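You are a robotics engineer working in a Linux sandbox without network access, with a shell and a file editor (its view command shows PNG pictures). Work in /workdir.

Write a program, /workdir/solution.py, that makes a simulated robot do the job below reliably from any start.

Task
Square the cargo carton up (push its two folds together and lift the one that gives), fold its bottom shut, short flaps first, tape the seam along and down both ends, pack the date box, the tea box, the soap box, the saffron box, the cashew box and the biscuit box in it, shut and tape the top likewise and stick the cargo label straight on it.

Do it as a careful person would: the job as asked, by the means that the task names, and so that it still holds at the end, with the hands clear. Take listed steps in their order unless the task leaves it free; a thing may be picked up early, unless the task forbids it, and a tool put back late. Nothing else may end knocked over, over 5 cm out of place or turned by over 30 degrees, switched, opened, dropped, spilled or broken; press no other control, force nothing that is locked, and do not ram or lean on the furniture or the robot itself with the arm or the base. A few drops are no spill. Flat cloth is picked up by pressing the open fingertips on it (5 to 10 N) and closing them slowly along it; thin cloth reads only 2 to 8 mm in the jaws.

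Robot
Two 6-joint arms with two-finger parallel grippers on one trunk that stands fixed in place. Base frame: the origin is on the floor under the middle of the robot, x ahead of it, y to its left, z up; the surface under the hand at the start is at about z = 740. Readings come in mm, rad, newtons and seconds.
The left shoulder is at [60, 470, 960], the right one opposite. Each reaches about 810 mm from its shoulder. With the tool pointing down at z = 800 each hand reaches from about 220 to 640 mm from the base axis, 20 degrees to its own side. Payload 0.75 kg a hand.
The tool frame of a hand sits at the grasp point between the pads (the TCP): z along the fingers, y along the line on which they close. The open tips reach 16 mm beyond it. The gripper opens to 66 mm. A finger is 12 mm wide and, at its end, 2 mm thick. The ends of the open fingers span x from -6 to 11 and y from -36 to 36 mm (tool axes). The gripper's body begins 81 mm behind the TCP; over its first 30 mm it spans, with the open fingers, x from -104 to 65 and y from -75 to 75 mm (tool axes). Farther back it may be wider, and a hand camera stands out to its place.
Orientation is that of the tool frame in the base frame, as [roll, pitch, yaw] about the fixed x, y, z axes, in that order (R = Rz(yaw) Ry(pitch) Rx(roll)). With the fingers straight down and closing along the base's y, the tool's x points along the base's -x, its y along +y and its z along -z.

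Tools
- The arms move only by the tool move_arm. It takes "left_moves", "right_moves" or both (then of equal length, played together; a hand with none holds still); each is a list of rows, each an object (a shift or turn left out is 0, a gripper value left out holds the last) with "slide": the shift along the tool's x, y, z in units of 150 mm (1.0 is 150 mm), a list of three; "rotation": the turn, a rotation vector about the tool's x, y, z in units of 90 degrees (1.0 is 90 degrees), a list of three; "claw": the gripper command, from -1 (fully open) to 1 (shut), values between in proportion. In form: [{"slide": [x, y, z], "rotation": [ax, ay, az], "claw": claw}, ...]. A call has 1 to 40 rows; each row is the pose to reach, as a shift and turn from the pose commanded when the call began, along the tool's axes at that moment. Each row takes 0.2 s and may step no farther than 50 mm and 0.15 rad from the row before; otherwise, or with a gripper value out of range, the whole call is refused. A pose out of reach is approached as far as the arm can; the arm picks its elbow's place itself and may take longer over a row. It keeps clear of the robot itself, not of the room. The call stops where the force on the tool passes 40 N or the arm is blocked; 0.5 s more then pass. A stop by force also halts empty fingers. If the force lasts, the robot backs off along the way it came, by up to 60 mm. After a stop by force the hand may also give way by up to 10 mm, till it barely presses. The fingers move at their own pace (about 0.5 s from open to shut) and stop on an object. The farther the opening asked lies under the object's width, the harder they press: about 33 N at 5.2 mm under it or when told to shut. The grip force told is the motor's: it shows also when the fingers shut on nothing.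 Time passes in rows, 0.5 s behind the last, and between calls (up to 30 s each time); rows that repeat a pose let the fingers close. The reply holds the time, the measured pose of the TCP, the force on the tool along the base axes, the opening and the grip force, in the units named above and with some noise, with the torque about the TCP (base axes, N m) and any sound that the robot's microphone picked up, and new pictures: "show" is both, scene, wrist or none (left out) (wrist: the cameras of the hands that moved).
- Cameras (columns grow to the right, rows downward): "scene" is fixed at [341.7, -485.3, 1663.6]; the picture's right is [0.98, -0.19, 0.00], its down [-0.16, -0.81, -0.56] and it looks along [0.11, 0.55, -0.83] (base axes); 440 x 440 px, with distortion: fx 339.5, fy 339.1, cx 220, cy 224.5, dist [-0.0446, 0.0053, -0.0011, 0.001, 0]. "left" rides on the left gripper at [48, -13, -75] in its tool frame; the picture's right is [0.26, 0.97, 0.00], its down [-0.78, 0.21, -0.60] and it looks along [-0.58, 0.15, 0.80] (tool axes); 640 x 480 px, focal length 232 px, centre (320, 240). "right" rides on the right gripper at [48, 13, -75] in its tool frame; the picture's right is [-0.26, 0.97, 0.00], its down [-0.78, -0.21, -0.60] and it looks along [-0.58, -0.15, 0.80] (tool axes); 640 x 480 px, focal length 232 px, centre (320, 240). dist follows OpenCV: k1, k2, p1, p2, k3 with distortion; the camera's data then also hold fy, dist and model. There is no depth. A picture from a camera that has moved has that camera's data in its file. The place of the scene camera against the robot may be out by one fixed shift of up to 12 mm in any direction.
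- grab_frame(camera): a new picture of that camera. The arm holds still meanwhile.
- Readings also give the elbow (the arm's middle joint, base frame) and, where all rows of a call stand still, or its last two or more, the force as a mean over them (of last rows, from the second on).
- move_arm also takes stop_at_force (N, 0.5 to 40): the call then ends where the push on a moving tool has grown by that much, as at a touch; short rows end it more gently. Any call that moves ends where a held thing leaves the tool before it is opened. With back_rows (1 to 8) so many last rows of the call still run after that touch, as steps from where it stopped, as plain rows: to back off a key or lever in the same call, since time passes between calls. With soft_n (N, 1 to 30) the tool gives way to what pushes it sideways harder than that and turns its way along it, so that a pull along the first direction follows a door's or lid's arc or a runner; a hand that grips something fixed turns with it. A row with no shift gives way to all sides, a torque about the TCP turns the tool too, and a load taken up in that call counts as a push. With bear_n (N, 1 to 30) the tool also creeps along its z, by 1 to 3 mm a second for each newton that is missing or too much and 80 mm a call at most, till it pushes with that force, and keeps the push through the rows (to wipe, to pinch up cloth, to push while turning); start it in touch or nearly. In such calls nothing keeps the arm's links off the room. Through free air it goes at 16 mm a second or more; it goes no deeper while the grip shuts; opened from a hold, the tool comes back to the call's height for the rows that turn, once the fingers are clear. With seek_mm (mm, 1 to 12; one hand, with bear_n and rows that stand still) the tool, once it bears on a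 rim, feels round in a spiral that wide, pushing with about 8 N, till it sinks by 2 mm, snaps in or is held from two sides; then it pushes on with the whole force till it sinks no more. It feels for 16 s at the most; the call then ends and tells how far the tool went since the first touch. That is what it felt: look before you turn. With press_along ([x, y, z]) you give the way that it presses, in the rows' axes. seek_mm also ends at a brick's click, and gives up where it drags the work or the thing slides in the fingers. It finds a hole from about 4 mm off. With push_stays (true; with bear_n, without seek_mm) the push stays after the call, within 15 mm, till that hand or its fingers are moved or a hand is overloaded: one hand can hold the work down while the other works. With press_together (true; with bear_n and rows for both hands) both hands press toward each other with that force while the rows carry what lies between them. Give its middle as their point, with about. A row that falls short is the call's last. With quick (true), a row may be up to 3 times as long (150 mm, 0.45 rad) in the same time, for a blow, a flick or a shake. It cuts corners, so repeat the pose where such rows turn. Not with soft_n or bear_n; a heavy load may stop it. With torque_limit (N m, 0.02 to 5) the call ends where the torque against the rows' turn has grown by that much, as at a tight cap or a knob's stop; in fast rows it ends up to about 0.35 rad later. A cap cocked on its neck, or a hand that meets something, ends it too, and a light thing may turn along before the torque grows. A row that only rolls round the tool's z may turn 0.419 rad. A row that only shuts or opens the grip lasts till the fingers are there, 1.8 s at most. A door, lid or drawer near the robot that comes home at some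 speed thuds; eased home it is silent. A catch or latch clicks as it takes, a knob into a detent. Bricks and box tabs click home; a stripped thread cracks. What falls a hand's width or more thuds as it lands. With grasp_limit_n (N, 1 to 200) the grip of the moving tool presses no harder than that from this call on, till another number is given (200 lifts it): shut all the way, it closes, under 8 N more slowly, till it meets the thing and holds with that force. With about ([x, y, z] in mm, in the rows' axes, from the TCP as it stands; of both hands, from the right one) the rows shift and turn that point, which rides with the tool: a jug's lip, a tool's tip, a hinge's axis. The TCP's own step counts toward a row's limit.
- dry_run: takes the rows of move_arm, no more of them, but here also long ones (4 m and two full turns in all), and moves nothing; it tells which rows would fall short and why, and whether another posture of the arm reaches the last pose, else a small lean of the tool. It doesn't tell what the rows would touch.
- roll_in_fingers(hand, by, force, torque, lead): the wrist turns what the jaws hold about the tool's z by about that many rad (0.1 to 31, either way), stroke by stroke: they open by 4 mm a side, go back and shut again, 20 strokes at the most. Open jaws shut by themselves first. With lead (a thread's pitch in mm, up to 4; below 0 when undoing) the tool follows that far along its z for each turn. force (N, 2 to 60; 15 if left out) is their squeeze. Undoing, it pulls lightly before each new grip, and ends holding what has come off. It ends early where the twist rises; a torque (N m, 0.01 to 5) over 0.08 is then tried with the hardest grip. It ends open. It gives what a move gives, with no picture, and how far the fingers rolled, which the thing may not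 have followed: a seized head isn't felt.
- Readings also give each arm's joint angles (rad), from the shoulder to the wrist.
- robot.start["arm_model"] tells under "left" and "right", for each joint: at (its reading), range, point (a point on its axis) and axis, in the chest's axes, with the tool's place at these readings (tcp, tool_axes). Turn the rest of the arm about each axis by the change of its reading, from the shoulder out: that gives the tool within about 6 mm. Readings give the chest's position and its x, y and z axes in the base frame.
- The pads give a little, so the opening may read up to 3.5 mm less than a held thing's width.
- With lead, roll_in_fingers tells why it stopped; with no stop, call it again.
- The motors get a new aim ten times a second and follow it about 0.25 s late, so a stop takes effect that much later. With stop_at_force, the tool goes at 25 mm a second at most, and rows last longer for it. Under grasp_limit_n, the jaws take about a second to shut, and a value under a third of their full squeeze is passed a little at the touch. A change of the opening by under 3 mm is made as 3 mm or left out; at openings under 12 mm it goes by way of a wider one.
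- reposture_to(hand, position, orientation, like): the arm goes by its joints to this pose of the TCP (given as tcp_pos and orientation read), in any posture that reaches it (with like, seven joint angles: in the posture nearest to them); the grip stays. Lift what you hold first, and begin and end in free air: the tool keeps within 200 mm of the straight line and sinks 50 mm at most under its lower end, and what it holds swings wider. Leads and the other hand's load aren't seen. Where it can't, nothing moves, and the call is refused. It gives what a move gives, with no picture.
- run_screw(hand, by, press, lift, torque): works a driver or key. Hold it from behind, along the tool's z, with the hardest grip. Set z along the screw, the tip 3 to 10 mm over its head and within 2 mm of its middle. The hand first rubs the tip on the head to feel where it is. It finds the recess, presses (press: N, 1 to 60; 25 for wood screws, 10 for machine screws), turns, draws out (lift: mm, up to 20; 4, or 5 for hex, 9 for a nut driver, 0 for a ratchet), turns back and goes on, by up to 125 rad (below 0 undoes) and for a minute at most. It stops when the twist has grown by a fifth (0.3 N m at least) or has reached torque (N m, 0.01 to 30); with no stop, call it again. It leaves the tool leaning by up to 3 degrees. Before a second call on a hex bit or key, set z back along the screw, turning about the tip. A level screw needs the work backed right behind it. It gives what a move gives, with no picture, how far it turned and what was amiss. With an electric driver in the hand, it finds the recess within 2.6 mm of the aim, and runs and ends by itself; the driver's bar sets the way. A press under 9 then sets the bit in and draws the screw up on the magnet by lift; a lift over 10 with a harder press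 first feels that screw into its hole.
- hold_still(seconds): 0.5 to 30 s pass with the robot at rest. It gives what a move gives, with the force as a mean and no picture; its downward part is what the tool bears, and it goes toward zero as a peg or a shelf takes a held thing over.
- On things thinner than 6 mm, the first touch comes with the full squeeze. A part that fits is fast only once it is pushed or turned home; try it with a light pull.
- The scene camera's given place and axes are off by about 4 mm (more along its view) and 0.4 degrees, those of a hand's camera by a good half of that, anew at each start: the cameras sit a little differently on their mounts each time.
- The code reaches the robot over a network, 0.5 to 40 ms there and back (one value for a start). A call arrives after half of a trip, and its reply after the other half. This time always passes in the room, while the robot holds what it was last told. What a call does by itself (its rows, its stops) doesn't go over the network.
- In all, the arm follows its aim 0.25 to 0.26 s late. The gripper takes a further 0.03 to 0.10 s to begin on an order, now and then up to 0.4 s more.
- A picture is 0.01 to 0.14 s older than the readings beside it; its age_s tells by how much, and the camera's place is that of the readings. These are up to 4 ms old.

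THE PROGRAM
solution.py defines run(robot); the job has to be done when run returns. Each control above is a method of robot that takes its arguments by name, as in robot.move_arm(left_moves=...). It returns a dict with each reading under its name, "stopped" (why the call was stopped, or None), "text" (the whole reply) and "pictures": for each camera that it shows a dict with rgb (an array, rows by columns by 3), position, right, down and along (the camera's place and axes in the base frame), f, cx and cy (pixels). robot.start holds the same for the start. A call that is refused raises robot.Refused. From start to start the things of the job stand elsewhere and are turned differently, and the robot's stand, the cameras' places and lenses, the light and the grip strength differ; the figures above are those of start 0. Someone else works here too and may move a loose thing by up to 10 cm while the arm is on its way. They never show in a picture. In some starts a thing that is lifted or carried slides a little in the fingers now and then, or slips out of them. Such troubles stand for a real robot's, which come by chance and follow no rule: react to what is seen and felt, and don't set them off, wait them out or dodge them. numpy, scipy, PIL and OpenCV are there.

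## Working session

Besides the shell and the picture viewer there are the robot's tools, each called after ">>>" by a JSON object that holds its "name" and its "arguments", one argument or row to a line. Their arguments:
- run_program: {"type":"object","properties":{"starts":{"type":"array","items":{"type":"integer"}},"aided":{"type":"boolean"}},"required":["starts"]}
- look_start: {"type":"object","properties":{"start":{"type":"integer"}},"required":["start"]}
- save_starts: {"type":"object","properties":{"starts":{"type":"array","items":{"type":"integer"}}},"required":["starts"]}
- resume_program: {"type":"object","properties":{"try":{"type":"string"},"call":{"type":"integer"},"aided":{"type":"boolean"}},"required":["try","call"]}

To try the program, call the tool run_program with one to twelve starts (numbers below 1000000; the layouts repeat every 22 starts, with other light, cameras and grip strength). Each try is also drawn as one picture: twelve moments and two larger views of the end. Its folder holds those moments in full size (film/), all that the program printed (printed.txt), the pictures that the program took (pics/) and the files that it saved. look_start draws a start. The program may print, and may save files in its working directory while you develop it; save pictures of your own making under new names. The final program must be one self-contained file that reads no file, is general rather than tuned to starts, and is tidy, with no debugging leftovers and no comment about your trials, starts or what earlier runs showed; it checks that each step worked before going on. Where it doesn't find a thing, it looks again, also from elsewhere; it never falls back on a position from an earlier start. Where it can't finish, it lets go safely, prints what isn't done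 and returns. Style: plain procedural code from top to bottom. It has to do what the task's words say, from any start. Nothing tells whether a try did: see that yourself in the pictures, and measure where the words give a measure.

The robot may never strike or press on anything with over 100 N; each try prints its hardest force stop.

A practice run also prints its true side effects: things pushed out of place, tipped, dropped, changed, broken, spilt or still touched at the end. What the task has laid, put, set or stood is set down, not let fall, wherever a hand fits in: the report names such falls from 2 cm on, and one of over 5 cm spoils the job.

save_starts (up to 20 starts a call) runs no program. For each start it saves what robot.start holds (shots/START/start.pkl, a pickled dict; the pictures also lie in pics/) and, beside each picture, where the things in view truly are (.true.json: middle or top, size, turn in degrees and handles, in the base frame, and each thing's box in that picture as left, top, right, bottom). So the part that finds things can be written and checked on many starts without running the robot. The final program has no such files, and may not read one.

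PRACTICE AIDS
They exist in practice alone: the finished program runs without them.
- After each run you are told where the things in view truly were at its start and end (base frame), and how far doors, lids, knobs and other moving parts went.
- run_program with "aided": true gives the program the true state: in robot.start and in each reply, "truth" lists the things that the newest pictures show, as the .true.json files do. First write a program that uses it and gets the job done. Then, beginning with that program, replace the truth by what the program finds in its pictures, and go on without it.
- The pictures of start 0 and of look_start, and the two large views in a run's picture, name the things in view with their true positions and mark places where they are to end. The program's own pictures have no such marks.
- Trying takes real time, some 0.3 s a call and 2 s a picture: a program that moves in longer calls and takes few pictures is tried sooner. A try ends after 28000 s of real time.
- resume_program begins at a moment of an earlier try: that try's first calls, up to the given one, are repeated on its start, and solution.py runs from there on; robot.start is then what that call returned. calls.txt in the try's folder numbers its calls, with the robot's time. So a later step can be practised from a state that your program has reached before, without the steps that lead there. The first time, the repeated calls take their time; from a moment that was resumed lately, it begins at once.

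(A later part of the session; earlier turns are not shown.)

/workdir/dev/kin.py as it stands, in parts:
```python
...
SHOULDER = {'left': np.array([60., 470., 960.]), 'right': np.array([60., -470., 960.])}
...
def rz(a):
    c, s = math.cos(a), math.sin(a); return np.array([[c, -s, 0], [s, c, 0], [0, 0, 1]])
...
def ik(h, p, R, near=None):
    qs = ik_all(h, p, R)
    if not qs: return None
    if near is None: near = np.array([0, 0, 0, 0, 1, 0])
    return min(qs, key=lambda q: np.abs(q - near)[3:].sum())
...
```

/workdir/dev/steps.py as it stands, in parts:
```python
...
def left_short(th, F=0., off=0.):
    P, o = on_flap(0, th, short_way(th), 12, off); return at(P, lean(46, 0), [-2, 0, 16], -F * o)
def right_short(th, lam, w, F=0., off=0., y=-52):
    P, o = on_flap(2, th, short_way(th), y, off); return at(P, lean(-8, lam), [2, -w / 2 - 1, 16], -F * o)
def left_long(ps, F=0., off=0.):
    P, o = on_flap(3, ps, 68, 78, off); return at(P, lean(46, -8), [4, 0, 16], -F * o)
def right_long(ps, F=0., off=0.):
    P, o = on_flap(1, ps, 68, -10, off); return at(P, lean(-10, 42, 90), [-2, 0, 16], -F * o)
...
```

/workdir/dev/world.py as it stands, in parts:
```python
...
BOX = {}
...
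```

```bash
cd /workdir/dev; cat world.py gun.py steps.py e26.py mk.sh dry.py o.sh
```

```text
UP = np.array([0., 0., 1.])
ROOM = {'table': [(np.array([600., 0, TABLE - 50]), np.eye(3), np.array([500., 1000, 50]))], 'plinth': [(np.array([-15., 0, 733]), np.eye(3), np.array([200., 700, 100]))]}
def side_of(skew, k):
    """Wall k (0, 2: ends; 1, 3: long) in the carton's frame: middle of the card, outward way, half length, half height."""
    s = 1 if k < 2 else -1
    if k % 2: n, m = np.array([0., s, 0]), s * 85 * np.array([math.sin(skew), math.cos(skew), 0])
    else: n, m = s * np.array([math.cos(skew), -math.sin(skew), 0]), np.array([s * 120., 0, 0])
    return m + 1.75 * n, n, (85, 120)[k % 2], (46.8, 50.8)[k % 2]
def carton_blocks(c, R, skew=0., up=(0, 0, 0, 0), down=(0, 0, 0, 0)):
    out = []
    for k in range(4):
        m, n, w, hz = side_of(skew, k); t = np.cross(UP, n)
        out.append((c + R @ m, R @ np.column_stack([n, t, UP]), np.array([1.75, w + 1.5, hz])))
        for s, a in ((1, up[k]), (-1, down[k])):
            d = s * math.cos(a) * UP - math.sin(a) * n
            out.append((c + R @ (m + s * hz * UP + 43 * d), R @ np.column_stack([np.cross(t, d), t, d]), np.array([1.75, w - 2, 43])))
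    return out
def balls(h, q, opening):
    e, w, p, R = chain(h, q); g = opening / 2
    tool = [(0, y, -95, 23) for y in (-58, -29, 0, 29, 58)] + [(52, 13 * SIDE[h], -84, 21), (-68, 0, -102, 26), (-95, 0, -108, 28), (0, 0, -130, 34), (0, 0, -165, 34), (0, 0, -200, 36)]
    tool += [(x, s * (g + y), z, r) for s in (-1, 1) for x, y, z, r in ((2, 1, 11, 6), (2, 3, -4, 9), (1, 5, -22, 13), (8, 9, -44, 14), (-7, 9, -44, 14), (13, 12, -66, 16), (-13, 12, -66, 16))]
    tool = np.array(tool, float)
    return np.vstack([p + tool[:, :3] @ R.T, e + np.outer(np.linspace(0, 0.88, 8), w - e)]), np.r_[tool[:, 3], np.full(8, 38.)]
def distances(P, blocks):
    c, R, s = (np.array(x) for x in zip(*blocks))
    d = np.abs(np.einsum('nbi,bij->nbj', P[:, None] - c, R)) - s
    return np.linalg.norm(np.maximum(d, 0), axis=2) + np.minimum(d.max(2), 0)
def clearance(h, q, opening=None, without=()):
    P, r = balls(h, q, gap(h) if opening is None else opening); o = HANDS[h == 'left']
    if h in HELD:
        p, R = fk(h, q); P, r = np.vstack([P, p + HELD[h][:, :3] @ R.T]), np.r_[r, HELD[h][:, 3]]
    Q, s = balls(o, S['q'][o], gap(o))
    if o in HELD:
        p, R = fk(o, S['q'][o]); Q, s = np.vstack([Q, p + HELD[o][:, :3] @ R.T]), np.r_[s, HELD[o][:, 3]]
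    a = (distances(P, [b for k, v in ROOM.items() if k not in without for b in v]).min(1) - r).min()
    return min(a, (np.linalg.norm(P[:, None] - Q, axis=2) - r[:, None] - s).min() - 10)
HELD = {}
WEIGHT = np.array([1.5, 1.5, 1.2, 0.5, 0.7, 0.3])
def cross_wrist(h, q0, q1):
    b0, b1 = q0[4] - CAL[h][4], q1[4] - CAL[h][4]
    if b0 * b1 > 0: return [q1]
    a, b = (q0 + (q1 - q0) * np.clip((b0 - np.sign(b0) * e) / (b0 - b1), 0, 1) for e in (0.17, -0.17))
    u, v = max(abs(b0) - 0.17, 1e-6), max(abs(b1) - 0.17, 1e-6)
    a[[3, 5]] = b[[3, 5]] = (q0 + (q1 - q0) * u / (u + v))[[3, 5]]
    m = (a + b) / 2; m[4] = CAL[h][4]; e = np.sign(b0) * 0.06 * np.eye(6)[4]
    return [a, m + e, m - e, b, q1]
def route(h, q1, opening=None, margin=30):
    q0 = S['q'][h]; rng = np.random.default_rng(0); ends = clearance(h, q0, opening), clearance(h, q1, opening); best = None
    for k in range(400):
        spread = min(0.15 + k / 150, 1.0)
        via = [] if k == 0 else [np.clip(q0 + (q1 - q0) * f + rng.normal(size=6) * spread * [0.4, 0.3, 0.4, 0.6, 0.5, 0.5] - [0, 0.4 * spread, 0, 0, 0, 0], LIMITS[:, 0] + 0.15, LIMITS[:, 1] - 0.15) for f in ((0.5,), (0.15, 0.85), (0.1,), (0.9,))[k % 4]]
        if any(abs(q[4] - CAL[h][4]) < 0.25 or q[2] < 0.5 or q[2] > 2.6 for q in via): continue
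        way = [q0]
        for q in via + [q1]: way += cross_wrist(h, way[-1], q)
        path = [x for a, b in zip(way, way[1:]) for x in jline(h, a, b)]; worst = 0
        for x in path:
            near = [np.abs((x[3] - q) * WEIGHT).sum() * 50 for q in (q0, q1)]
            worst = min(worst, clearance(h, x[3], opening) - min(margin, ends[0] - 3 + near[0], ends[1] - 3 + near[1]))
            if best and worst * 10 - len(path) < best[0]: break
        else: best = (worst * 10 - len(path), path, worst)
        if best[2] == 0 and (k == 0 or k > 30): break
    if best[2] < 0: print('route', h, 'short by %.0f' % -best[2], np.round(ends))
    return best[1]
def travel(h, p, R, F=None, g=None, near=None, **kw):
    q = ik(h, p, R, S['q'][h] if near is None else near)
    if q is None: raise RuntimeError('no ik %s %s' % (h, p))
    S['v'][h] = np.zeros(6)
    return play({h: route(h, q, None if g is None else max(g, gap(h)))}, {h: g}, **kw)
def truth_carton(up='bottom'):
    """standing carton from the truth: centre, axes, skew, upper flap angles"""
    T = {}
    for e in LOG + [S['last']]: T.update({t['name']: t for t in e.get('truth', [])})
    c = T['cargo carton']; yaw = math.radians(c['yaw']); th = math.radians([T[n]['now'] for n in T if n.endswith(('left wall', 'right wall'))][0])
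    return T
BOX = {}
def from_truth(R0, end='bottom'):
    T = {}
    for e in LOG[-6:] + [S['last']]: T.update({t['name'][13:]: t for t in e.get('truth', []) if t['name'].startswith('cargo carton')})
    a = math.radians(T['']['yaw']); th = [T[n]['now'] if 'back' not in n else 180 - T[n]['now'] for n in T if n.endswith('wall')][0]
    a += math.pi * round(wrap(math.atan2(R0[1, 0], R0[0, 0]) - a) / math.pi); B = rz(a); sk = math.radians(90 - th) * (1 if end == 'bottom' else -1)
    o = np.array(T['']['centre']); k = 1 if (o - BOX['c']) @ B[:, 1] > 0 else 3
    BOX.update(c=o - B @ side_of(sk, k)[0], R=B, sk=sk); ROOM['carton'] = carton_blocks(BOX['c'], B, sk, np.radians(BOX.get('up', [0, 0, 0, 0])))
    print('carton', BOX['c'], '%.1f %.1f' % (math.degrees(a), math.degrees(sk)))
def on_flap(k, phi, r, along=0., off=0.):
    m, n, w, hz = side_of(BOX['sk'], k); a = math.radians(phi); d = math.cos(a) * UP - math.sin(a) * n; o = math.sin(a) * UP + math.cos(a) * n
    return BOX['c'] + BOX['R'] @ (m + hz * UP + r * d + (1.75 + off) * o + along * np.array([k % 2, 1 - k % 2, 0])), BOX['R'] @ o
def gs(tag=''):
    g=truth('red tape gun'); r=S['last']
    ex=[t for t in r.get('truth',[]) if 'tape' in t['name'] and 'gun' not in t['name']]
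    ro=pose('right')[0]+pose('right')[1]@GUN['p'] if GUN else 0
    print(S['n'],tag,'roller',np.round(ro),'d',(pose('right')[0]-S['aim']['right'][0]).round(1),'F',force('right'),'gap',gap('right'),g and (g['centre'],g['yaw'],g['tilt'],g['handles']),ex)
def gun_pose(P,az,phi,F=(0,0,0)):
    t=rz(math.radians(az))[:,0]; z=np.array([0,0,1.]); f=math.radians(phi)
    h=math.cos(f)*t+math.sin(f)*z; u=-math.sin(f)*t+math.cos(f)*z
    G=np.column_stack([-h,u,np.cross(-h,u)]); R=G@GUN['R'].T
    return at(P,R,GUN['p'],F)
def gun_balls(): HELD['right']=np.array([np.r_[GUN['p']+GUN['R']@(np.array(x[:3])-[230.4,-35,0]),x[3]] for x in ((230,-35,0,28),(200,-10,0,35),(125,26,0,60),(40,0,0,20),(-50,0,0,20))])
def lane(s,phi,F,off=0,y=0):
    """s: along the tape; 0 = far top edge, negative down the far wall; corners take 19 mm"""
    c,B=BOX['c'],BOX['R']; az=math.degrees(math.atan2(B[1,0],B[0,0])); L=247; q=19
    if s<0: P,a=[-123.5,y,52.5+s],-90
    elif s<q: P,a=[-123.5,y,52.5],-90+90*s/q
    elif s<q+L: P,a=[-123.5+s-q,y,52.5],0
    elif s<2*q+L: P,a=[123.5,y,52.5],90*(s-q-L)/q
    else: P,a=[123.5,y,52.5-(s-2*q-L)],90
    n=B@[math.sin(math.radians(a)),0,math.cos(math.radians(a))]
    return gun_pose(c+B@P+(12+off)*n,az,phi,-F*n)
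def names(): return sorted(set(t['name'] for t in S['last'].get('truth',[]) if not t['name'].endswith(('flap','wall','box'))))
def gp(x,z,phi,fx=0,fz=0,y=0):
    c,B=BOX['c'],BOX['R']; return gun_pose(c+B@[x,y,52.5+z],math.degrees(math.atan2(B[1,0],B[0,0])),phi,B@[fx,0,fz])
def gst(tag=''):
    p,R=pose('right'); c,B=BOX['c'],BOX['R']; ro=B.T@(p+R@GUN['p']-c)-[0,0,52.5]; G=B.T@R@GUN['R']; g=truth('red tape gun'); k=truth('cargo carton'); t=''
    if g:
        gx=unit(np.array(g['centre'])-g['handles'][0]); t='handle %s'%(B.T@(np.array(g['handles'][0])-(p+R@(GUN['p']-GUN['R']@[230.4,-35,0])))).round()
    print(S['n'],tag,'roller',ro.round(),'phi %.0f lean %.0f'%(math.degrees(math.atan2(-G[2,0],-G[0,0])),math.degrees(-G[1,0])),'F',(B.T@force('right')).round(),'gap',gap('right'),t,k and (k['centre'],k['yaw'],k['tilt']),' '.join(''.join(w[0] for w in t['name'].split()[2:]) + '%.0f' % t['now'] for t in S['last'].get('truth', []) if 'flap' in t['name']))
def gm(*pts,step=6,tag='g',cam=True):
    play({'right':poly('right',[gp(*p) for p in pts],step)},show='scene',tag=tag); gst(str(pts[-1]))
    if cam: grab('left',tag)
def peek(h,eye,target,tag='g'):
    best=None
    for roll in range(-180,180,15):
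        p,R=aim_cam(h,eye,target,roll); q=ik(h,p,R,S['q'][h])
        if q is None or abs(q[4])<0.3 or np.abs(q[3:]).max()>2.9: continue
        cl=clearance(h,q)
        if cl<12: continue
        s=np.abs((q-S['q'][h])*WEIGHT).sum()
        if best is None or s<best[0]: best=(s,p,R)
    if best is None: print('no peek',eye); return
    travel(h,*best[1:]); return grab(h,tag)
def lean(a, b, roll=0.):
    """Tool whose top leans a degrees to the carton's +x and b degrees to its +y; at roll 0 the tool's x runs along the carton's."""
    z = rx(-math.radians(b)) @ ry(math.radians(a)) @ -UP
    return BOX['R'] @ rx(-math.radians(b)) @ ry(math.radians(a)) @ np.diag([1., -1, -1]) @ rz(math.radians(roll))
def local(x, y, z): return BOX['c'] + BOX['R'] @ [x, y, 52.5 + z]
def truth_box(end='bottom'):
    T = {}
    for e in LOG[-4:] + [S['last']]: T.update({t['name'][13:]: t for t in e.get('truth', []) if t['name'].startswith('cargo carton')})
    w = [n for n in T if n.endswith('wall')][0]; th = T[w]['now'] if 'back' not in w else 180 - T[w]['now']
    sk = math.radians(90 - th) * (1 if end == 'bottom' else -1); ins = T.get('inside'); ref = T.get('') or T.get('back wall')
    a = math.radians((T.get('') or ins)['yaw']); a += math.pi * round(wrap(math.atan2(BOX['R'][1, 0], BOX['R'][0, 0]) - a) / math.pi); B = rz(a)
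    o = np.array(ref['centre']); k = 1 if (o - BOX['c']) @ B[:, 1] > 0 else 3
    BOX.update(c=o - B @ side_of(sk, k)[0], R=B, sk=sk); ROOM['carton'] = carton_blocks(BOX['c'], B, sk, np.radians(BOX.get('up', [0, 0, 0, 0])))
    print('carton', BOX['c'], '%.1f %.1f' % (math.degrees(a), math.degrees(sk)))
def see(end='bottom'):
    grab('scene', 'f')
    if 'DRY' in globals(): ROOM['carton'] = carton_blocks(BOX['c'], BOX['R'], 0, np.radians(BOX.get('up', [0, 0, 0, 0])))
    else: truth_box(end)
def short_way(th):
    """Radius at which a tip presses a short flap: an arc at first, then straight down."""
    return float(np.interp(th, [50, 70, 90], [62, 52, 48]))
def left_short(th, F=0., off=0.):
    P, o = on_flap(0, th, short_way(th), 12, off); return at(P, lean(46, 0), [-2, 0, 16], -F * o)
def right_short(th, lam, w, F=0., off=0., y=-52):
    P, o = on_flap(2, th, short_way(th), y, off); return at(P, lean(-8, lam), [2, -w / 2 - 1, 16], -F * o)
def left_long(ps, F=0., off=0.):
    P, o = on_flap(3, ps, 68, 78, off); return at(P, lean(46, -8), [4, 0, 16], -F * o)
def right_long(ps, F=0., off=0.):
    P, o = on_flap(1, ps, 68, -10, off); return at(P, lean(-10, 42, 90), [-2, 0, 16], -F * o)
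def close_flaps():
    travel('left', *left_short(0, off=25), g=0); travel('right', *right_short(0, 35, 66, off=25), g=66)
    trim('left', 'right', n=2, show='both', tag='f'); status()
    for a, b in ((0, 30), (40, 60), (70, 97)):
        both([{'left': left_short(th, min(th / 3, 8)), 'right': right_short(th, np.interp(th, [20, 80], [35, 18]), 66, min(th / 3, 8))} for th in np.linspace(a, b, 4)], step=6, show='both', tag='f'); status('%d' % b)
    for lam, w in ((30, 66), (38, 54), (43, 42), (48, 32)):
        both([{'right': right_short(97, lam, w, 8)}], {'right': w}, turn=0.04, show='both', tag='f'); status('%d' % lam)
    p, R, F = S['aim']['left']; q = left_long(45, off=25)
    play({'left': poly('left', [(p + [0, 0, 30], R), (p + [0, 0, 90], R), (q[0] + [0, 0, 25], q[1]), q, left_long(45, 3), left_long(55, 6)], 12)}, show='both', tag='f'); status('took')
    p, R, F = S['aim']['right']
    play({'right': poly('right', [(p - R[:, 2] * 40, R), (p - R[:, 2] * 75 + [0, 0, 25], R)], 10)}, {'right': 50}, show='scene', tag='f'); status('out')
    play({'left': poly('left', [left_long(ps, np.interp(ps, [75, 90], [7, 14])) for ps in (65, 75, 85, 90)], 6)}, show='scene', tag='f'); status('down')
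    BOX['up'] = [90, 0, 90, 90]; see()
    travel('right', *right_long(0, off=25), g=0); trim('right', n=1)
    for a, b in ((0, 30), (45, 90)):
        play({'right': poly('right', [right_long(ps, min(3 + ps / 4, 9)) for ps in np.linspace(a, b, 4)], 6)}, show='both', tag='f'); status('%d' % b)
    for w, b in ((16, -12), (30, -10), (42, -8), (42, 0)):
        line('left', *at(local(78, -18 if b else -21, 0), lean(46, b), [4, w / 2, 16], [0, 0, -14 if b else -17]), g=w)
    status('spread'); line('right', S['aim']['right'][0] + BOX['R'] @ [0, 50, 70], show='both', tag='f'); status('held')
def run(robot):
    init(robot,('029',36)); quiet()
    try:
        R0=rz(math.radians(-18))@frame([1,0,0],[0,1,0])
        def hold(c,K,out=0): return at(c+K@([-112,-7,86.5]-out*R0[:,2]),K@R0,[2,0,0])
        travel('right',[380,-330,1050],tilted(20,20,0))
        K=rz(math.radians(57))@ry(math.radians(90)); c=np.array([385-18,-30+12,876.])
        line('left',*hold(c+[0,0,35],K),step=10); line('left',*hold(c-[0,0,14],K),step=6)
        grip('left',36,4); line('left',*hold(c,K,55))
        BOX.update(c=c,R=rz(math.radians(148)),sk=0.,up=[0,0,0,0]); see()
        close_flaps()
    finally: finish()
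#!/bin/bash
cd /workdir; cat dev/kin.py dev/vis.py dev/mot.py dev/world.py dev/gun.py dev/steps.py "$@" > solution.py
import runpy,sys,pickle,glob,os,copy
import numpy as np
os.makedirs('/tmp/dry',exist_ok=True); os.chdir('/tmp/dry')
M=runpy.run_path('/workdir/solution.py'); G=M['run'].__globals__
G['DRY']=1; G['quiet']=lambda:None; G['save']=lambda:None
class Ref(Exception): pass
class Fake:
    Refused=Ref
    def __init__(s):
        s.start=pickle.load(open('/workdir/shots/%s/start.pkl'%(sys.argv[1] if len(sys.argv)>1 else 0),'rb')); s.cur=None; s.worst={}
        s.start['truth']=[t for f in glob.glob('/workdir/shots/%s/pics/*.true.json'%(sys.argv[1] if len(sys.argv)>1 else 0)) for t in __import__('json').load(open(f))['things']]
    def ini(s):
        if s.cur is None:
            s.r={k:v for k,v in G['S']['last'].items() if k in('truth',) or k.startswith(('left_','right_','clock'))}
            s.cur={h:G['S']['cmd0'][h] for h in G['HANDS']}; s.q={h:G['joints'](h) for h in G['HANDS']}
    def put(s,h,p,R):
        q=G['ik'](h,p,R,s.q[h])
        if q is None: print('DRY unreachable',h,p); return
        d=np.abs(q-s.q[h]).max()
        if d>0.45: print('DRY jump',h,np.degrees(s.q[h]).round(),np.degrees(q).round())
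        s.q[h]=q; s.r[h+'_tcp_pos']=list(p); s.r[h+'_orientation']=list(G['Rot'].from_matrix(R).as_euler('xyz')); s.r[h+'_joint angles']=list(np.insert(q,2,0))
    def rep(s): return dict(s.r,stopped=None,text='',pictures={})
    def move_arm(s,**k):
        s.ini()
        for h in G['HANDS']:
            if h+'_moves' not in k: continue
            p0,R0=s.cur[h]; pp,RR=p0,R0; m=9
            for row in k[h+'_moves']:
                p=p0+R0@np.array(row['slide'])*150; R=R0@G['rotvec'](np.array(row['rotation'])*np.pi/2)
                if np.linalg.norm(p-pp)>50 or np.linalg.norm(G['logrot'](RR.T@R))>0.15: print('DRY long row',h,G['S']['n'],np.linalg.norm(p-pp),np.linalg.norm(G['logrot'](RR.T@R)))
                pp,RR=p,R; s.put(h,p,R); m=min(m,abs(s.q[h][4]))
            s.cur[h]=(p,R)
            if '-v' in sys.argv or m<0.15: print('  dry',G['S']['n']+1,h,len(k[h+'_moves']),np.degrees(s.q[h]).round(),'min q4 %.0f'%np.degrees(m))
        return s.rep()
    def reposture_to(s,hand,position,orientation,like):
        s.ini(); s.q[hand]=np.delete(like,2); s.cur[hand]=(np.array(position),G['rpy'](orientation)); s.put(hand,*s.cur[hand]); print('  dry swing',hand,np.degrees(s.q[hand]).round()); return s.rep()
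    def grab_frame(s,camera): s.ini(); return {'pictures':{},'truth':s.r.get('truth',[])}
    def hold_still(s,seconds): s.ini(); return s.rep()
oi=G['init']
def init(*a,**k):
    oi(*a,**k); G['S']['cmd0']=dict(G['S']['cmd'])
G['init']=init
if 'from_truth' in G:
    oft=G['from_truth']; seen=[]
    def ft(R0,*a,**k):
        if not seen: seen.append(1); return oft(R0,*a,**k)
        G['BOX'].update(R=R0,sk=0.); G['ROOM']['carton']=G['carton_blocks'](G['BOX']['c'],R0,0.,np.radians(G['BOX'].get('up',[0,0,0,0])))
    G['from_truth']=ft
if '-v' not in sys.argv:
    for f in ('status','gs'): G[f]=lambda *a,**k:None
M['run'](Fake())
#!/bin/bash
d=$(ls -d /workdir/runs/* | sort | tail -1); cat $d/out.txt | cut -c1-${1:-330}
```

```bash
cd /workdir/dev; cat vis.py; cat e11.py e14.py e15.py e16.py e18.py e19.py; cat mont.py up.py
```

```text
import cv2
from scipy.optimize import least_squares
TABLE = 740.0
CAL = {'left': np.zeros(12), 'right': np.zeros(12), 'scene': np.zeros(6)}
CAST = dict.fromkeys(CAL, (0.0, 0.0))
def view_of(pic, name, reply):
    v = {'name': name, 'rgb': pic['rgb'], 'p': np.array(pic['position'], float), 'R': np.column_stack([pic['right'], pic['down'], pic['along']]),
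         'f': np.array([pic['f'], pic.get('fy', pic['f'])]), 'c': np.array([pic['cx'], pic['cy']]) - 0.5, 'dist': np.array(pic.get('dist', np.zeros(5)), float)}
    if name != 'scene': v['q'] = np.delete(np.array(reply[name + '_joint angles'], float), 2)
    a = cv2.GaussianBlur(pic['rgb'].astype(np.float32), (0, 0), 0.7) + 6
    v['rg'], v['gb'], v['lum'] = np.log(a[..., 0] / a[..., 1]), np.log(a[..., 1] / a[..., 2]), a.max(2) - 6
    v['a'] = a
    rg, gb = v['rg'][::4, ::4], v['gb'][::4, ::4]
    m = (rg < -0.08) & (rg > -0.4) & (gb > -0.05) & (gb < 0.3) & (v['lum'][::4, ::4] > 60)
    if m.sum() > 400: CAST[name] = np.median(rg[m]) + 0.2, np.median(gb[m]) - 0.13
    v['rg'] -= CAST[name][0]; v['gb'] -= CAST[name][1]
    return v
def true_pose(h, q, p, R, cal=None):
    cal = CAL[h] if cal is None else cal
    p0, R0 = fk(h, q); p1, R1 = fk(h, q + cal[:6]); D = R1 @ R0.T
    return p1 + D @ (p - p0), D @ R
def camera(v, cal=None):
    cal = (cal or CAL)[v['name']]
    p, R = (v['p'], v['R']) if v['name'] == 'scene' else true_pose(v['name'], v['q'], v['p'], v['R'], cal)
    return p + R @ cal[-6:-3], R @ rotvec(cal[-3:])
def project(v, P, cam=None):
    p, R = cam or camera(v); c = (np.asarray(P, float) - p) @ R
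    z = np.maximum(c[..., 2], 1e-3); x, y = c[..., 0] / z, c[..., 1] / z
    k1, k2, p1, p2, k3 = v['dist']
    if k1 or k2:
        r = np.minimum(x * x + y * y, 2.0); g = 1 + r * (k1 + r * (k2 + r * k3))
        x, y = x * g + 2 * p1 * x * y + p2 * (r + 2 * x * x), y * g + p1 * (r + 2 * y * y) + 2 * p2 * x * y
    return np.where(c[..., 2:] > 15, np.stack([x, y], -1) * v['f'] + v['c'], -1e4)
def sample(img, uv, fill=0.0):
    uv = np.asarray(uv, np.float32); s = uv.shape[:-1]; uv = uv.reshape(-1, 2); n = len(uv)
    uv = np.vstack([uv, np.zeros((-n % 256 or 256, 2), np.float32)]).reshape(-1, 256, 2)
    out = cv2.remap(img.astype(np.float32, copy=False), uv[..., 0], uv[..., 1], cv2.INTER_LINEAR, borderMode=cv2.BORDER_CONSTANT, borderValue=[fill] * 4)
    return out.reshape((-1,) + img.shape[2:])[:n].reshape(s + img.shape[2:])
def ramp(x, a, b): return np.clip((x - a) / (b - a), 0, 1)
def brown(v):
    if 'brown' not in v:
        v['brown'] = ramp(v['rg'], 0.04, 0.11) * ramp(v['rg'], 0.5, 0.4) * ramp(v['gb'], 0.16, 0.23) * ramp(v['lum'], 15, 30)
    return v['brown']
def green(v):
    if 'green' not in v:
        v['green'] = ramp(v['rg'], -0.06, -0.12) * ramp(v['rg'], -0.45, -0.35) * ramp(v['gb'], -0.02, 0.04) * ramp(v['gb'], 0.32, 0.25) * ramp(v['lum'], 20, 35)
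    return v['green']
# a block is (centre, axes, half sizes)
def outline(blocks, eye, gap=8.0):
    """Points (block, place in block, edge way, outward way) on the outline of the blocks as seen from eye."""
    out = []
    for b, (c, R, s) in enumerate(blocks):
        e = (eye - c) @ R
        for k in range(3):
            i, j = (k + 1) % 3, (k + 2) % 3
            if s[k] < 4: continue
            for si in (-1, 1):
                for sj in (-1, 1):
                    if (si * e[i] > s[i]) == (sj * e[j] > s[j]): continue
                    n = max(2, int(2 * s[k] / gap)); L = np.zeros((n, 10)); L[:, 0] = b
                    L[:, 1 + k] = (np.arange(n) + 0.5) / n * 2 - 1; L[:, 1 + i] = si; L[:, 1 + j] = sj
                    L[:, 4 + k] = 1; L[:, 7 + i] = si; L[:, 7 + j] = sj; out.append(L)
    return np.vstack(out)
def on_blocks(blocks, L, shift=0):
    b = L[:, 0].astype(int); c, R, s = (np.array(x)[b] for x in zip(*blocks))
    return c + np.einsum('nij,nj->ni', R, L[:, 1:4] * s + shift)
def hits(blocks, eye, P):
    """How far along eye->P (1 at P) the first block lies."""
    t = np.full(len(P), np.inf)
    for c, R, s in blocks:
        e = (eye - c) @ R; d = (P - eye) @ R; d = np.where(np.abs(d) < 1e-9, 1e-9, d)
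        a, b = (-s - e) / d, (s - e) / d; lo, hi = np.minimum(a, b).max(1), np.maximum(a, b).min(1)
        t = np.where((lo < hi) & (lo > 0), np.minimum(t, lo), t)
    return t
def find_edges(v, cam, blocks, inside, outside, reach, gap=8.0):
    L = outline(blocks, cam[0], gap); P = on_blocks(blocks, L)
    L = L[np.isinf(hits(blocks, cam[0], on_blocks(blocks, L, L[:, 7:10] * 2.5)))]
    if not len(L): return L, np.zeros((0, 2)), np.zeros((0, 2))
    u = project(v, on_blocks(blocks, L), cam); t = project(v, on_blocks(blocks, L, L[:, 4:7]), cam) - u
    n = t[:, ::-1] * [1, -1] / (np.linalg.norm(t, axis=1, keepdims=True) + 1e-9)
    n *= np.sign(((project(v, on_blocks(blocks, L, L[:, 7:10]), cam) - u) * n).sum(1))[:, None]
    d = np.arange(-reach - 5, reach + 5.1, 1.0); uv = u[:, None] + d[None, :, None] * n[:, None]
    a, b = sample(inside, uv), sample(outside, uv); m = len(d) - 10
    score = np.minimum(sum(a[:, k:k + m] for k in (1, 2, 3)), sum(b[:, k:k + m] for k in (7, 8, 9))) / 3
    k = np.argmax(score - 0.15 * np.abs(d[5:-5]) / reach, 1); ok = score[np.arange(len(k)), k] > 0.7
    L, n, u = L[ok], n[ok], (u + n * d[5 + k][:, None])[ok]
    if len(L):
        d = np.arange(-4.5, 4.6, 0.5); c = sample(v['a'], u[:, None] + d[None, :, None] * n[:, None])
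        way = c[:, -3:].mean(1) - c[:, :3].mean(1)
        g = np.maximum(np.einsum('nkc,nc->nk', np.diff(c, axis=1), way), 0) ** 3
        u = u + n * ((g * (d[1:] - 0.25)).sum(1) / (g.sum(1) + 1e-9))[:, None]
    return L, n, u
def fit_outline(views, model, x0, sigma, masks, reaches, cameras=None, gap=8.0):
    """Fit the blocks model(x) to the outlines in the views; returns x and the misses in pixels per view."""
    x0 = np.array(x0, float); sigma = np.array(sigma, float); z = np.zeros(len(x0))
    cameras = cameras or (lambda x, fixed=[camera(v) for v in views]: fixed)
    for reach in reaches:
        x = x0 + z * sigma
        found = [find_edges(v, c, model(x), *masks(v), reach, gap) for v, c in zip(views, cameras(x))]
        def misses(z):
            x = x0 + z * sigma; blocks = model(x)
            return [((project(v, on_blocks(blocks, L), c) - u) * n).sum(1) if len(L) else np.zeros(0) for v, c, (L, n, u) in zip(views, cameras(x), found)]
        def cost(z):
            r = np.concatenate(misses(z)) / (0.15 * reach + 0.3)
            return np.r_[np.sign(r) * np.sqrt(np.log1p(r * r)) * 0.5, z]
        z = least_squares(cost, z, max_nfev=12).x
    return x0 + z * sigma, misses(z)
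def flat_blocks(x):
    R = rz(x[2]); o = np.array([x[0], x[1], TABLE]); out = []
    for y, z, w, d, a in ((0, 2, 120, 137, 0), (-205, 5.5, 85, 133, -0.035), (35, 8.5, 85, 133, -0.035), (-170, 11.7, 120, 137, 0)):
        out.append((o + R @ [0, y, z], R @ rx(a), np.array([d, w - 1.5, 1.75])))
    return out
def guess_flat(views):
    gx, gy = np.meshgrid(np.arange(0, 900, 5.), np.arange(-500, 500, 5.), indexing='ij'); P = np.stack([gx, gy, gx * 0 + TABLE + 10], -1)
    vote = sum(sample(brown(v) - green(v), project(v, P)) for v in views).astype(np.float32); best = (-1e9,)
    k = np.stack(np.meshgrid(np.arange(-55, 56) * 5., np.arange(-55, 56) * 5., indexing='ij'), -1)
    for a in np.radians(np.arange(-50, 51, 2)):
        l = np.abs(k @ rz(a)[:2, :2]); K = 2.0 * ((l[..., 0] < 135) & (l[..., 1] < 205)) - ((l[..., 0] < 155) & (l[..., 1] < 225))
        s = cv2.filter2D(vote, -1, K.astype(np.float32), borderType=cv2.BORDER_CONSTANT); i = np.unravel_index(np.argmax(s), s.shape)
        if s[i] > best[0]: best = (s[i], np.r_[P[i][:2] + rz(a)[:2, 1] * 85, a])
    return best[1]
CAL_SIGMA = np.r_[np.radians([2, 1.5, 1.5, 4, 4, 4]), 1.5, 1.5, 1.5, np.radians([.2, .2, .2])]
def calibrate(views, x, loose=30):
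    def cal(x): return {'left': x[3:15], 'right': x[15:27], 'scene': x[27:33]}
    sigma = np.r_[loose, loose, 0.1, CAL_SIGMA, CAL_SIGMA, 7, 7, 7, np.radians([.3, .3, .3])]
    x, miss = fit_outline(views, flat_blocks, np.r_[x, np.zeros(30)], sigma, lambda v: (brown(v), green(v)), (40, 25, 10, 4, 3), lambda x: [camera(v, cal(x)) for v in views], 12.0)
    CAL.update(cal(x))
    return x[:3], miss
def run(robot):
    init(robot,('024',9)); quiet()
    try:
        o=np.array([383,102,740.]); C=rz(math.radians(4))
        T=[2,0,16]
        def RR(th): return C@tilted(90,np.interp(th,[0,90,150],[30,42,32]),90)
        RL=C@tilted(-90,32,-90)
        def fold(th): return np.array([0,-120-170*math.cos(math.radians(th)),170*math.sin(math.radians(th))+1])
        def rp(th,F,d=(0,0,0)): return at(o+C@(fold(th)+d),RR(th),T,[0,0,-F])
        s=o[1]-30
        both([{'left':at(o+C@[0,128,20],RL,T),'right':rp(85,3)}],step=5,show='scene',tag='sq');status()
        both([{'left':at(o+C@[0,122-s,20],RL,T),'right':rp(85,2,[0,-s,0])}],step=8,show='scene',tag='sq');status()
        o=o+C@[0,-s,0]
        both([{'left':at(o+C@[0,145,30],RL,T),'right':rp(85,3)},{'left':at(o+C@[0,170,150],RL,T)},{'left':at(o+C@[0,330,200],RL,T)}],show='scene',tag='sq');status()
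        for th in (100,120,135,148):
            play({'right':poly('right',[rp(th-8,2),rp(th,2)],5)},show='scene',tag='sq');status(str(th))
        play({'right':poly('right',[rp(th,0,[0,0,(148-th)*0.25]) for th in range(140,79,-10)],8)},show='scene',tag='sq');status()
        line('right',S['aim']['right'][0]+[0,-60,60],show='scene',tag='sq');status()
        grip('right',0,20,show='both',tag='sq');status()
    finally: finish()
def run(robot):
    init(robot,('025',19)); quiet()
    try:
        for h in HANDS: S['v'][h]=np.zeros(6)
        c=np.array([386.5,13,828.5]); C=rz(math.radians(4))
        R0=rz(math.radians(-18))@frame([1,0,0],[0,1,0])
        def hold(c,K,out=0): return at(c+K@([-112,-7,86.5]-out*R0[:,2]),K@R0,[2,0,0])
        print(pose('left'),np.degrees(S['q']['left']))
        p,R,F=hold(c,C,60)
        goto('left',p+[0,0,40],R,g=36,near=np.radians([0,0,0,-90,80,50])); line('left',p,R); trim('left',n=2); status()
        line('left',*hold(c,C)); trim('left',n=1,show='both',tag='f'); status()
        grip('left',0,4,show='both',tag='f'); status()
        for z in (20,40,60,80):
            line('left',*hold(c+[0,0,z],C),step=8,show='scene',tag='f'); status()
        for a in (15,30,45,60,75,90):
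            line('left',*hold(c+[-a*0.3,a*0.5,80],C@rz(math.radians(a*0.3))@ry(math.radians(a))),step=10,show='scene',tag='f'); status()
    finally: finish()
def run(robot):
    init(robot,('029',36)); quiet()
    try:
        R0=rz(math.radians(-18))@frame([1,0,0],[0,1,0])
        def hold(c,K,out=0): return at(c+K@([-112,-7,86.5]-out*R0[:,2]),K@R0,[2,0,0])
        K=ry(math.radians(88))
        line('left',*hold(np.array([355,30,905]),K),step=10,show='scene',tag='f'); status()
        line('left',*hold(np.array([355,30,872]),ry(math.pi/2)),step=6,show='scene',tag='f'); status()
        grip('left',36,4,show='scene',tag='f'); status()
        line('left',*hold(np.array([355,30,872]),ry(math.pi/2),45),show='scene',tag='f'); status()
        for t in S['last']['truth']:
            if 'carton' in t['name']: print(t)
    finally: finish()
def run(robot):
    init(robot,('030',40)); quiet()
    try:
        c=np.array([363.2,-13.5,876.]); B=rz(math.radians(91)); sk=math.radians(7.7)
        ROOM['carton']=carton_blocks(c,B,sk)
        print([b[0] for b in ROOM['carton'][::3]])
        def fp(k,phi,r,tilt,F=0,off=0):
            m,n,w,hz=side_of(sk,k); a=math.radians(phi); d=math.cos(a)*UP-math.sin(a)*n; o=math.sin(a)*UP+math.cos(a)*n
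            N=B@n; R=tilted(math.degrees(math.atan2(-N[1],-N[0])),tilt,0)
            return at(c+B@(m+hz*UP+r*d+(2+off)*o),R,[-2,0,16],-F*(B@o))
        K={'left':0,'right':2}
        for h in HANDS: travel(h,*fp(K[h],0,65,45,off=25),g=0)
        trim('left','right',n=2,show='both',tag='f'); status()
        for phi in (0,10,20,35,50,70,90):
            both([{h:fp(K[h],phi,65,45) for h in HANDS}],step=5,show='scene',tag='f'); status(str(phi))
        both([{h:fp(K[h],phi,65,45,off=5) for h in HANDS} for phi in (70,50,30,10)],step=8,show='scene',tag='f'); status()
    finally: finish()
def run(robot):
    init(robot,('035',116)); quiet()
    try:
        BOX.update(c=np.array([356,-18.5,876.]),up=[90,0,90,0]); from_truth(rz(1.57))
        both([{h:(S['aim'][h][0]+[0,-40*SIDE[h],90],S['aim'][h][1]) for h in HANDS}])
        travel('right',[400,-300,1050],tilted(20,20,0),g=0)
        def hold(c,B,out=0):
            R=B@frame([-0.42,0,-0.9],[1,0,0]); return at(c+B@[10,-86.75,112]-out*R[:,2],R,[2,0,0])
        c,B=BOX['c'],BOX['R']
        travel('left',*hold(c,B,55),g=36); trim('left',n=1); line('left',*hold(c,B)); grip('left',0,4)
        c2=np.array([410,40,876.]); B2=rz(math.radians(150))
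        play({'left':poly('left',[hold(c+[10,20,25],B),hold(c2+[0,0,25],B2),hold(c2-[0,0,6],B2)],12)})
        grip('left',36,4); line('left',*hold(c2,B2,60),show='scene',tag='f'); BOX['c']=c2; from_truth(B2); status()
        B=BOX['R']
        def fp(h,phi,F=0,off=0):
            if h=='right':
                P,o=on_flap(1,phi,70,np.interp(phi,[25,75],[0,-35]),off); return at(P,B@tilted(-90,45,0),[-2,0,16],-F*o)
            P,o=on_flap(3,phi,np.interp(phi,[30,90],[66,53]),np.interp(phi,[25,75],[0,70]),off)
            return at(P,B@tilted(180,np.interp(phi,[30,90],[20,40]),0),[0,33,16],-F*o*np.interp(phi,[70,90],[1.2,2]))
        travel('right',*fp('right',0,off=25),g=0); p,R,F=fp('left',0,off=20); travel('left',p+[0,0,45],R,g=66); line('left',p,R)
        trim('left','right',n=2)
        for a,b in ((0,30),(40,60),(70,90)):
            both([{h:fp(h,phi,min(phi/3,8)) for h in HANDS} for phi in range(a,b+1,10)],step=5,show='scene',tag='f'); status(str(b)); print(clearance('left',S['q']['left'],without=['carton']))
        line('right',S['aim']['right'][0]+[-20,-40,70],show='both',tag='f'); status()
    finally: finish()
def run(robot):
    init(robot,('031',52)); quiet()
    try:
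        BOX.update(c=np.array([356,-18.5,876.]),up=[42,0,42,0]); from_truth(rz(1.57))
        K={'left':0,'right':2}
        def fp(h,phi,F=0,off=0):
            P,o=on_flap(K[h],phi,70,0,off); return at(P,BOX['R']@tilted(180-90*K[h],np.interp(phi,[40,140],[25,17]),180),[4,0,16],-F*o)
        def ang():
            r=grab('scene'); return [t['now'] for t in r['truth'] if 'bottom' in t['name'] and 't b' in t['name'] and 'front' not in t['name']]+[t['now'] for t in r['truth'] if 'back' in t['name'] and 'top' not in t['name']]
        def wait(s):
            r=S['last']=robot.hold_still(seconds=s); note(r,'wait')
        for h in HANDS: travel(h,*fp(h,42,off=25),g=0)
        trim('left','right',n=2); back=35
        for top,hold,step in ((78,0,45),(78,0,4),(78,30,45),(78,0,45),(110,0,45),(110,0,4),(110,30,45),(110,0,45),(143,0,45),(143,0,4),(143,10,4),(143,30,4),(143,0,4),(100,0,45)):
            both([{h:fp(h,phi,6) for h in HANDS} for phi in np.linspace(back+10,top,5)],step=10)
            if hold: wait(hold)
            a=ang(); back=top*0.4
            both([{h:fp(h,phi,0,4) for h in HANDS} for phi in np.linspace(top,back,4)[1:]],step=step,turn=0.14)
            print(top,hold,step,a,ang())
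    finally: finish()
import sys,pickle,glob
from PIL import Image, ImageDraw
# usage: mont.py run cols scale cam[:tag] [n,n,...]
def last_run():
    return sorted(glob.glob('/workdir/runs/*'),key=lambda s:int(s.split('/')[-1].split('_')[0]))[-1]
if __name__=='__main__':
    run=last_run() if sys.argv[1]=='-' else glob.glob('/workdir/runs/%s*'%sys.argv[1])[0]
    cols=int(sys.argv[2]);sc=float(sys.argv[3]);cams,_,tag=sys.argv[4].partition(':')
    ns=eval('['+sys.argv[5]+']') if len(sys.argv)>5 else None
    L=pickle.load(open(run+'/log.pkl','rb'));ims=[]
    for e in L:
        if ns and e['n'] not in ns: continue
        if tag and not any(e['tag'].startswith(t) for t in tag.split(',')): continue
        for c,p in e['cams'].items():
            if c in cams.split(',') or cams=='all':
                im=Image.fromarray(p['rgb'])
                if c!='scene': im=im.rotate(180)
                im=im.resize((int(im.width*sc),int(im.height*sc)),Image.LANCZOS)
                ImageDraw.Draw(im).text((3,3),'%d %s %s'%(e['n'],c[0],e['tag']),fill=(255,255,0));ims.append(im)
    w=max(i.width for i in ims);h=max(i.height for i in ims)
    W=Image.new('RGB',(w*cols,h*((len(ims)+cols-1)//cols)))
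    for k,i in enumerate(ims):W.paste(i,(k%cols*w,k//cols*h))
    W.save('/workdir/v.png');print(run,len(ims),W.size)
import sys
exec(open('/workdir/dev/off.py').read())
from PIL import Image, ImageDraw
# usage: up.py run cols cams[:tags] x,y,z|truthname width_mm [ns] : upright crops round a point
run=sorted(glob.glob('/workdir/runs/*'),key=lambda s:int(s.split('/')[-1].split('_')[0]))[-1] if sys.argv[1]=='-' else glob.glob('/workdir/runs/%s*'%sys.argv[1])[0]
L=pickle.load(open(run+'/log.pkl','rb'));cols=int(sys.argv[2]);cams,_,tag=sys.argv[3].partition(':');w=float(sys.argv[5]);ns=eval('['+sys.argv[6]+']') if len(sys.argv)>6 else None
ims=[];N=int(min(480,1500/cols))
for e in L:
    if (ns and e['n'] not in ns) or (tag and not any(e['tag'].startswith(t) for t in tag.split(','))): continue
    for c,p in e['cams'].items():
        if cams!='all' and c not in cams.split(','): continue
        CAL.update(e['cal']); v=view_of(p,c,e); T=np.array(eval(sys.argv[4]),float); eye=camera(v)[0]
        z=unit(T-eye); x=unit(np.cross(z,[0,0,1]) if abs(z[2])<0.95 else np.cross(z,[1,0,0])); y=np.cross(z,x)
        a,b=np.meshgrid(np.linspace(-w/2,w/2,N),np.linspace(-w*0.4,w*0.4,int(N*0.8)))
        im=Image.fromarray(sample(v['rgb'],project(v,T+a[...,None]*x+b[...,None]*y)).astype(np.uint8))
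        ImageDraw.Draw(im).text((3,3),'%d %s %s'%(e['n'],c[0],e['tag']),fill=(255,255,0));ims.append(im)
w,h=ims[0].size
W=Image.new('RGB',(w*cols,h*((len(ims)+cols-1)//cols)))
for k,i in enumerate(ims):W.paste(i,(k%cols*w,k//cols*h))
W.save('/workdir/v.png');print(run,len(ims),W.size)
```

View /workdir/start0/pics/000_scene.png

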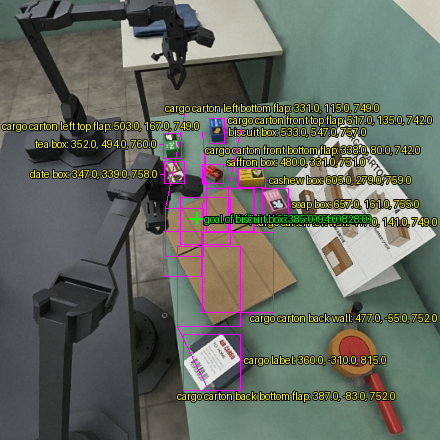

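```bash
cd /workdir/dev; cat off.py; cat > t3.py <<'E'
exec(open('/workdir/dev/off.py').read())
for f in ('world','gun','steps'): exec(open('/workdir/dev/%s.py'%f).read())
def wd(h,a): return np.linalg.norm(a[0]-a[1][:,2]*HAND-SHOULDER[h])
def show(h,a):
    q=ik(h,*a[:2]); return '%.0f%s'%(wd(h,a),'' if q is None else np.degrees(q[3:]).round().astype(int))
for c,t in (((385,-30),148),((375,-45),145),((385,-40),155),((385,-25),165)):
    BOX.update(c=np.array([*c,876.]),R=rz(math.radians(t)),sk=0.)
    print(c,t)
    print(' rs',[show('right',right_short(th,lam,66)) for th,lam in ((0,35),(40,30),(60,24),(80,18),(80,28),(97,18),(97,28),(97,48))])
    print(' ls',[show('left',left_short(th)) for th in (0,50,97)], [show('left',left_long(th)) for th in (45,90)],[show('right',right_long(th)) for th in (0,45,90)])
E
python3 t3.py
```

```text
import glob,pickle,json,sys,warnings
exec(open('/workdir/dev/kin.py').read());exec(open('/workdir/dev/vis.py').read())
np.set_printoptions(precision=1,suppress=True,linewidth=200)
def load(run):
    return pickle.load(open(glob.glob('/workdir/runs/%s*/log.pkl'%run)[0],'rb'))
def views(L,tag=None,ns=None):
    out=[]
    for e in L:
        if (tag is None or e['tag']==tag) and (ns is None or e['n'] in ns):
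            for n,p in e['cams'].items(): v=view_of(p,n,e);v['n']=e['n'];v['e']=e;out.append(v)
    return out
def tr(L,name):
    for e in L:
        for t in e.get('truth',[]):
            if t['name']==name: return t
(385, -30) 148Traceback (most recent call last):
  File "/workdir/dev/t3.py", line 9, in <module>
    print(' rs',[show('right',right_short(th,lam,66)) for th,lam in ((0,35),(40,30),(60,24),(80,18),(80,28),(97,18),(97,28),(97,48))])
                              ~~~~~~~~~~~^^^^^^^^^^^
  File "<string>", line 25, in right_short
NameError: name 'at' is not defined. Did you mean: 't'?
```

```bash
cd /workdir/dev; sed -i "s/for f in ('world'/for f in ('mot','world'/" t3.py; python3 t3.py
```

```text
(385, -30) 148
 rs ['583[21 67 63]', '584[17 70 69]', '597[14 79 73]', '612', '575[17 65 69]', '608', '571[17 63 68]', '501[42 32 40]']
 ls ['409[-49  42  76]', '434[-49  38  73]', '421[-57  34  83]'] ['401[-40  27  65]', '394[-54  24  82]'] ['382[ 36  36 137]', '415[ 36  34 138]', '416[ 43  28 130]']
(375, -45) 145
 rs ['560[21 61 63]', '562[17 64 70]', '575[14 71 73]', '590[12 80 76]', '554[16 60 70]', '586[12 77 75]', '549[17 57 69]', '478[43 28 40]']
 ls ['411[-48  41  73]', '437[-48  37  70]', '424[-56  32  80]'] ['406[-37  26  60]', '399[-52  22  78]'] ['362[ 34  33 142]', '395[ 34  31 142]', '396[ 42  25 133]']
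(385, -40) 155
 rs ['596[24 74 57]', '591[20 75 62]', '602[17 84 67]', '616', '581[19 69 61]', '612', '577[20 67 60]', '510[46 39 32]']
 ls ['443[-49  51  82]', '463[-49  47  78]', '451[-55  43  86]'] ['419[-47  36  78]', '417[-56  33  90]'] ['390[ 42  44 123]', '420[ 42  40 125]', '421[ 48  35 119]']
(385, -25) 165
 rs ['629', '619', '627', '641', '608', '637', '604[21 82 57]', '542[46 49 29]']
 ls ['470[-49  62  88]', '482[-49  57  86]', '470[-53  53  92]'] ['428[-51  46  91]', '430[-56  43  99]'] ['424[ 45  53 113]', '450[ 44  50 116]', '450[ 48  44 111]']
```

```bash
cd /workdir; sed -i 's/np.interp(th, \[20, 80\], \[35, 18\])/np.interp(th, [20, 80], [35, 27])/; s/((30, 66), (38, 54)/((33, 66), (38, 54)/' dev/steps.py; dev/mk.sh dev/e26.py; python3 dev/dry.py 18 -v | cut -c1-200 | grep -v '^[0-9]' | tail -40
```

```text
  dry 37 right 7 [ 26. -14. 110.  -4.  62.   5.] min q4 60
  dry 38 left 5 [50. 28. 58.  1. 75. 20.] min q4 71
  dry 39 left 9 [50. 28. 67.  0. 66. 21.] min q4 66
  dry 40 left 4 [50. 28. 67.  0. 66. 21.] min q4 66
  dry 41 left 4 [50. 24. 61.  0. 76. 21.] min q4 68
  dry 43 left 21 [ 81.   1. 114. -46.  44.  83.] min q4 42
  dry 44 right 11 [38. 42. 42. 19. 65. 63.] min q4 62
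  dry 45 left 11 [ 73.   8. 106. -44.  40.  77.] min q4 40
  dry 45 right 11 [47. 38. 52. 17. 61. 68.] min q4 60
  dry 46 left 8 [ 72.  13. 106. -46.  36.  79.] min q4 36
  dry 46 right 8 [48. 41. 51. 14. 62. 71.] min q4 61
  dry 47 left 8 [ 73.  16. 109. -53.  33.  88.] min q4 33
  dry 47 right 8 [46. 44. 52. 12. 61. 71.] min q4 61
  dry 48 right 3 [45. 39. 63. 16. 50. 66.] min q4 50
  dry 49 right 3 [45. 34. 72. 22. 41. 60.] min q4 41
  dry 50 right 3 [44. 31. 80. 30. 33. 51.] min q4 33
  dry 51 right 3 [44. 29. 87. 42. 26. 38.] min q4 26
  dry 52 left 24 [ 66.   4. 114. -39.  26.  74.] min q4 26
  dry 53 right 11 [41. 14. 93. 37. 33. 42.] min q4 26
  dry 54 left 9 [ 66.  10. 116. -51.  23.  88.] min q4 23
  dry 56 right 16 [ 47.  -7. 119.  32.  31. 140.] min q4 31
  dry 57 right 11 [ 49.   4. 108.  30.  30. 143.] min q4 30
  dry 58 right 12 [ 50.  15. 106.  38.  24. 135.] min q4 24
  dry 59 left 1 [ 66.  10. 117. -51.  20.  91.] min q4 20
  dry 60 left 1 [ 68.  11. 115. -50.  23.  89.] min q4 23
  dry 61 left 1 [ 69.  12. 113. -49.  26.  88.] min q4 26
  dry 62 left 2 [ 71.  14. 110. -50.  33.  84.] min q4 30
  dry 63 right 5 [ 48.   0. 110.  29.  32. 144.] min q4 25
```

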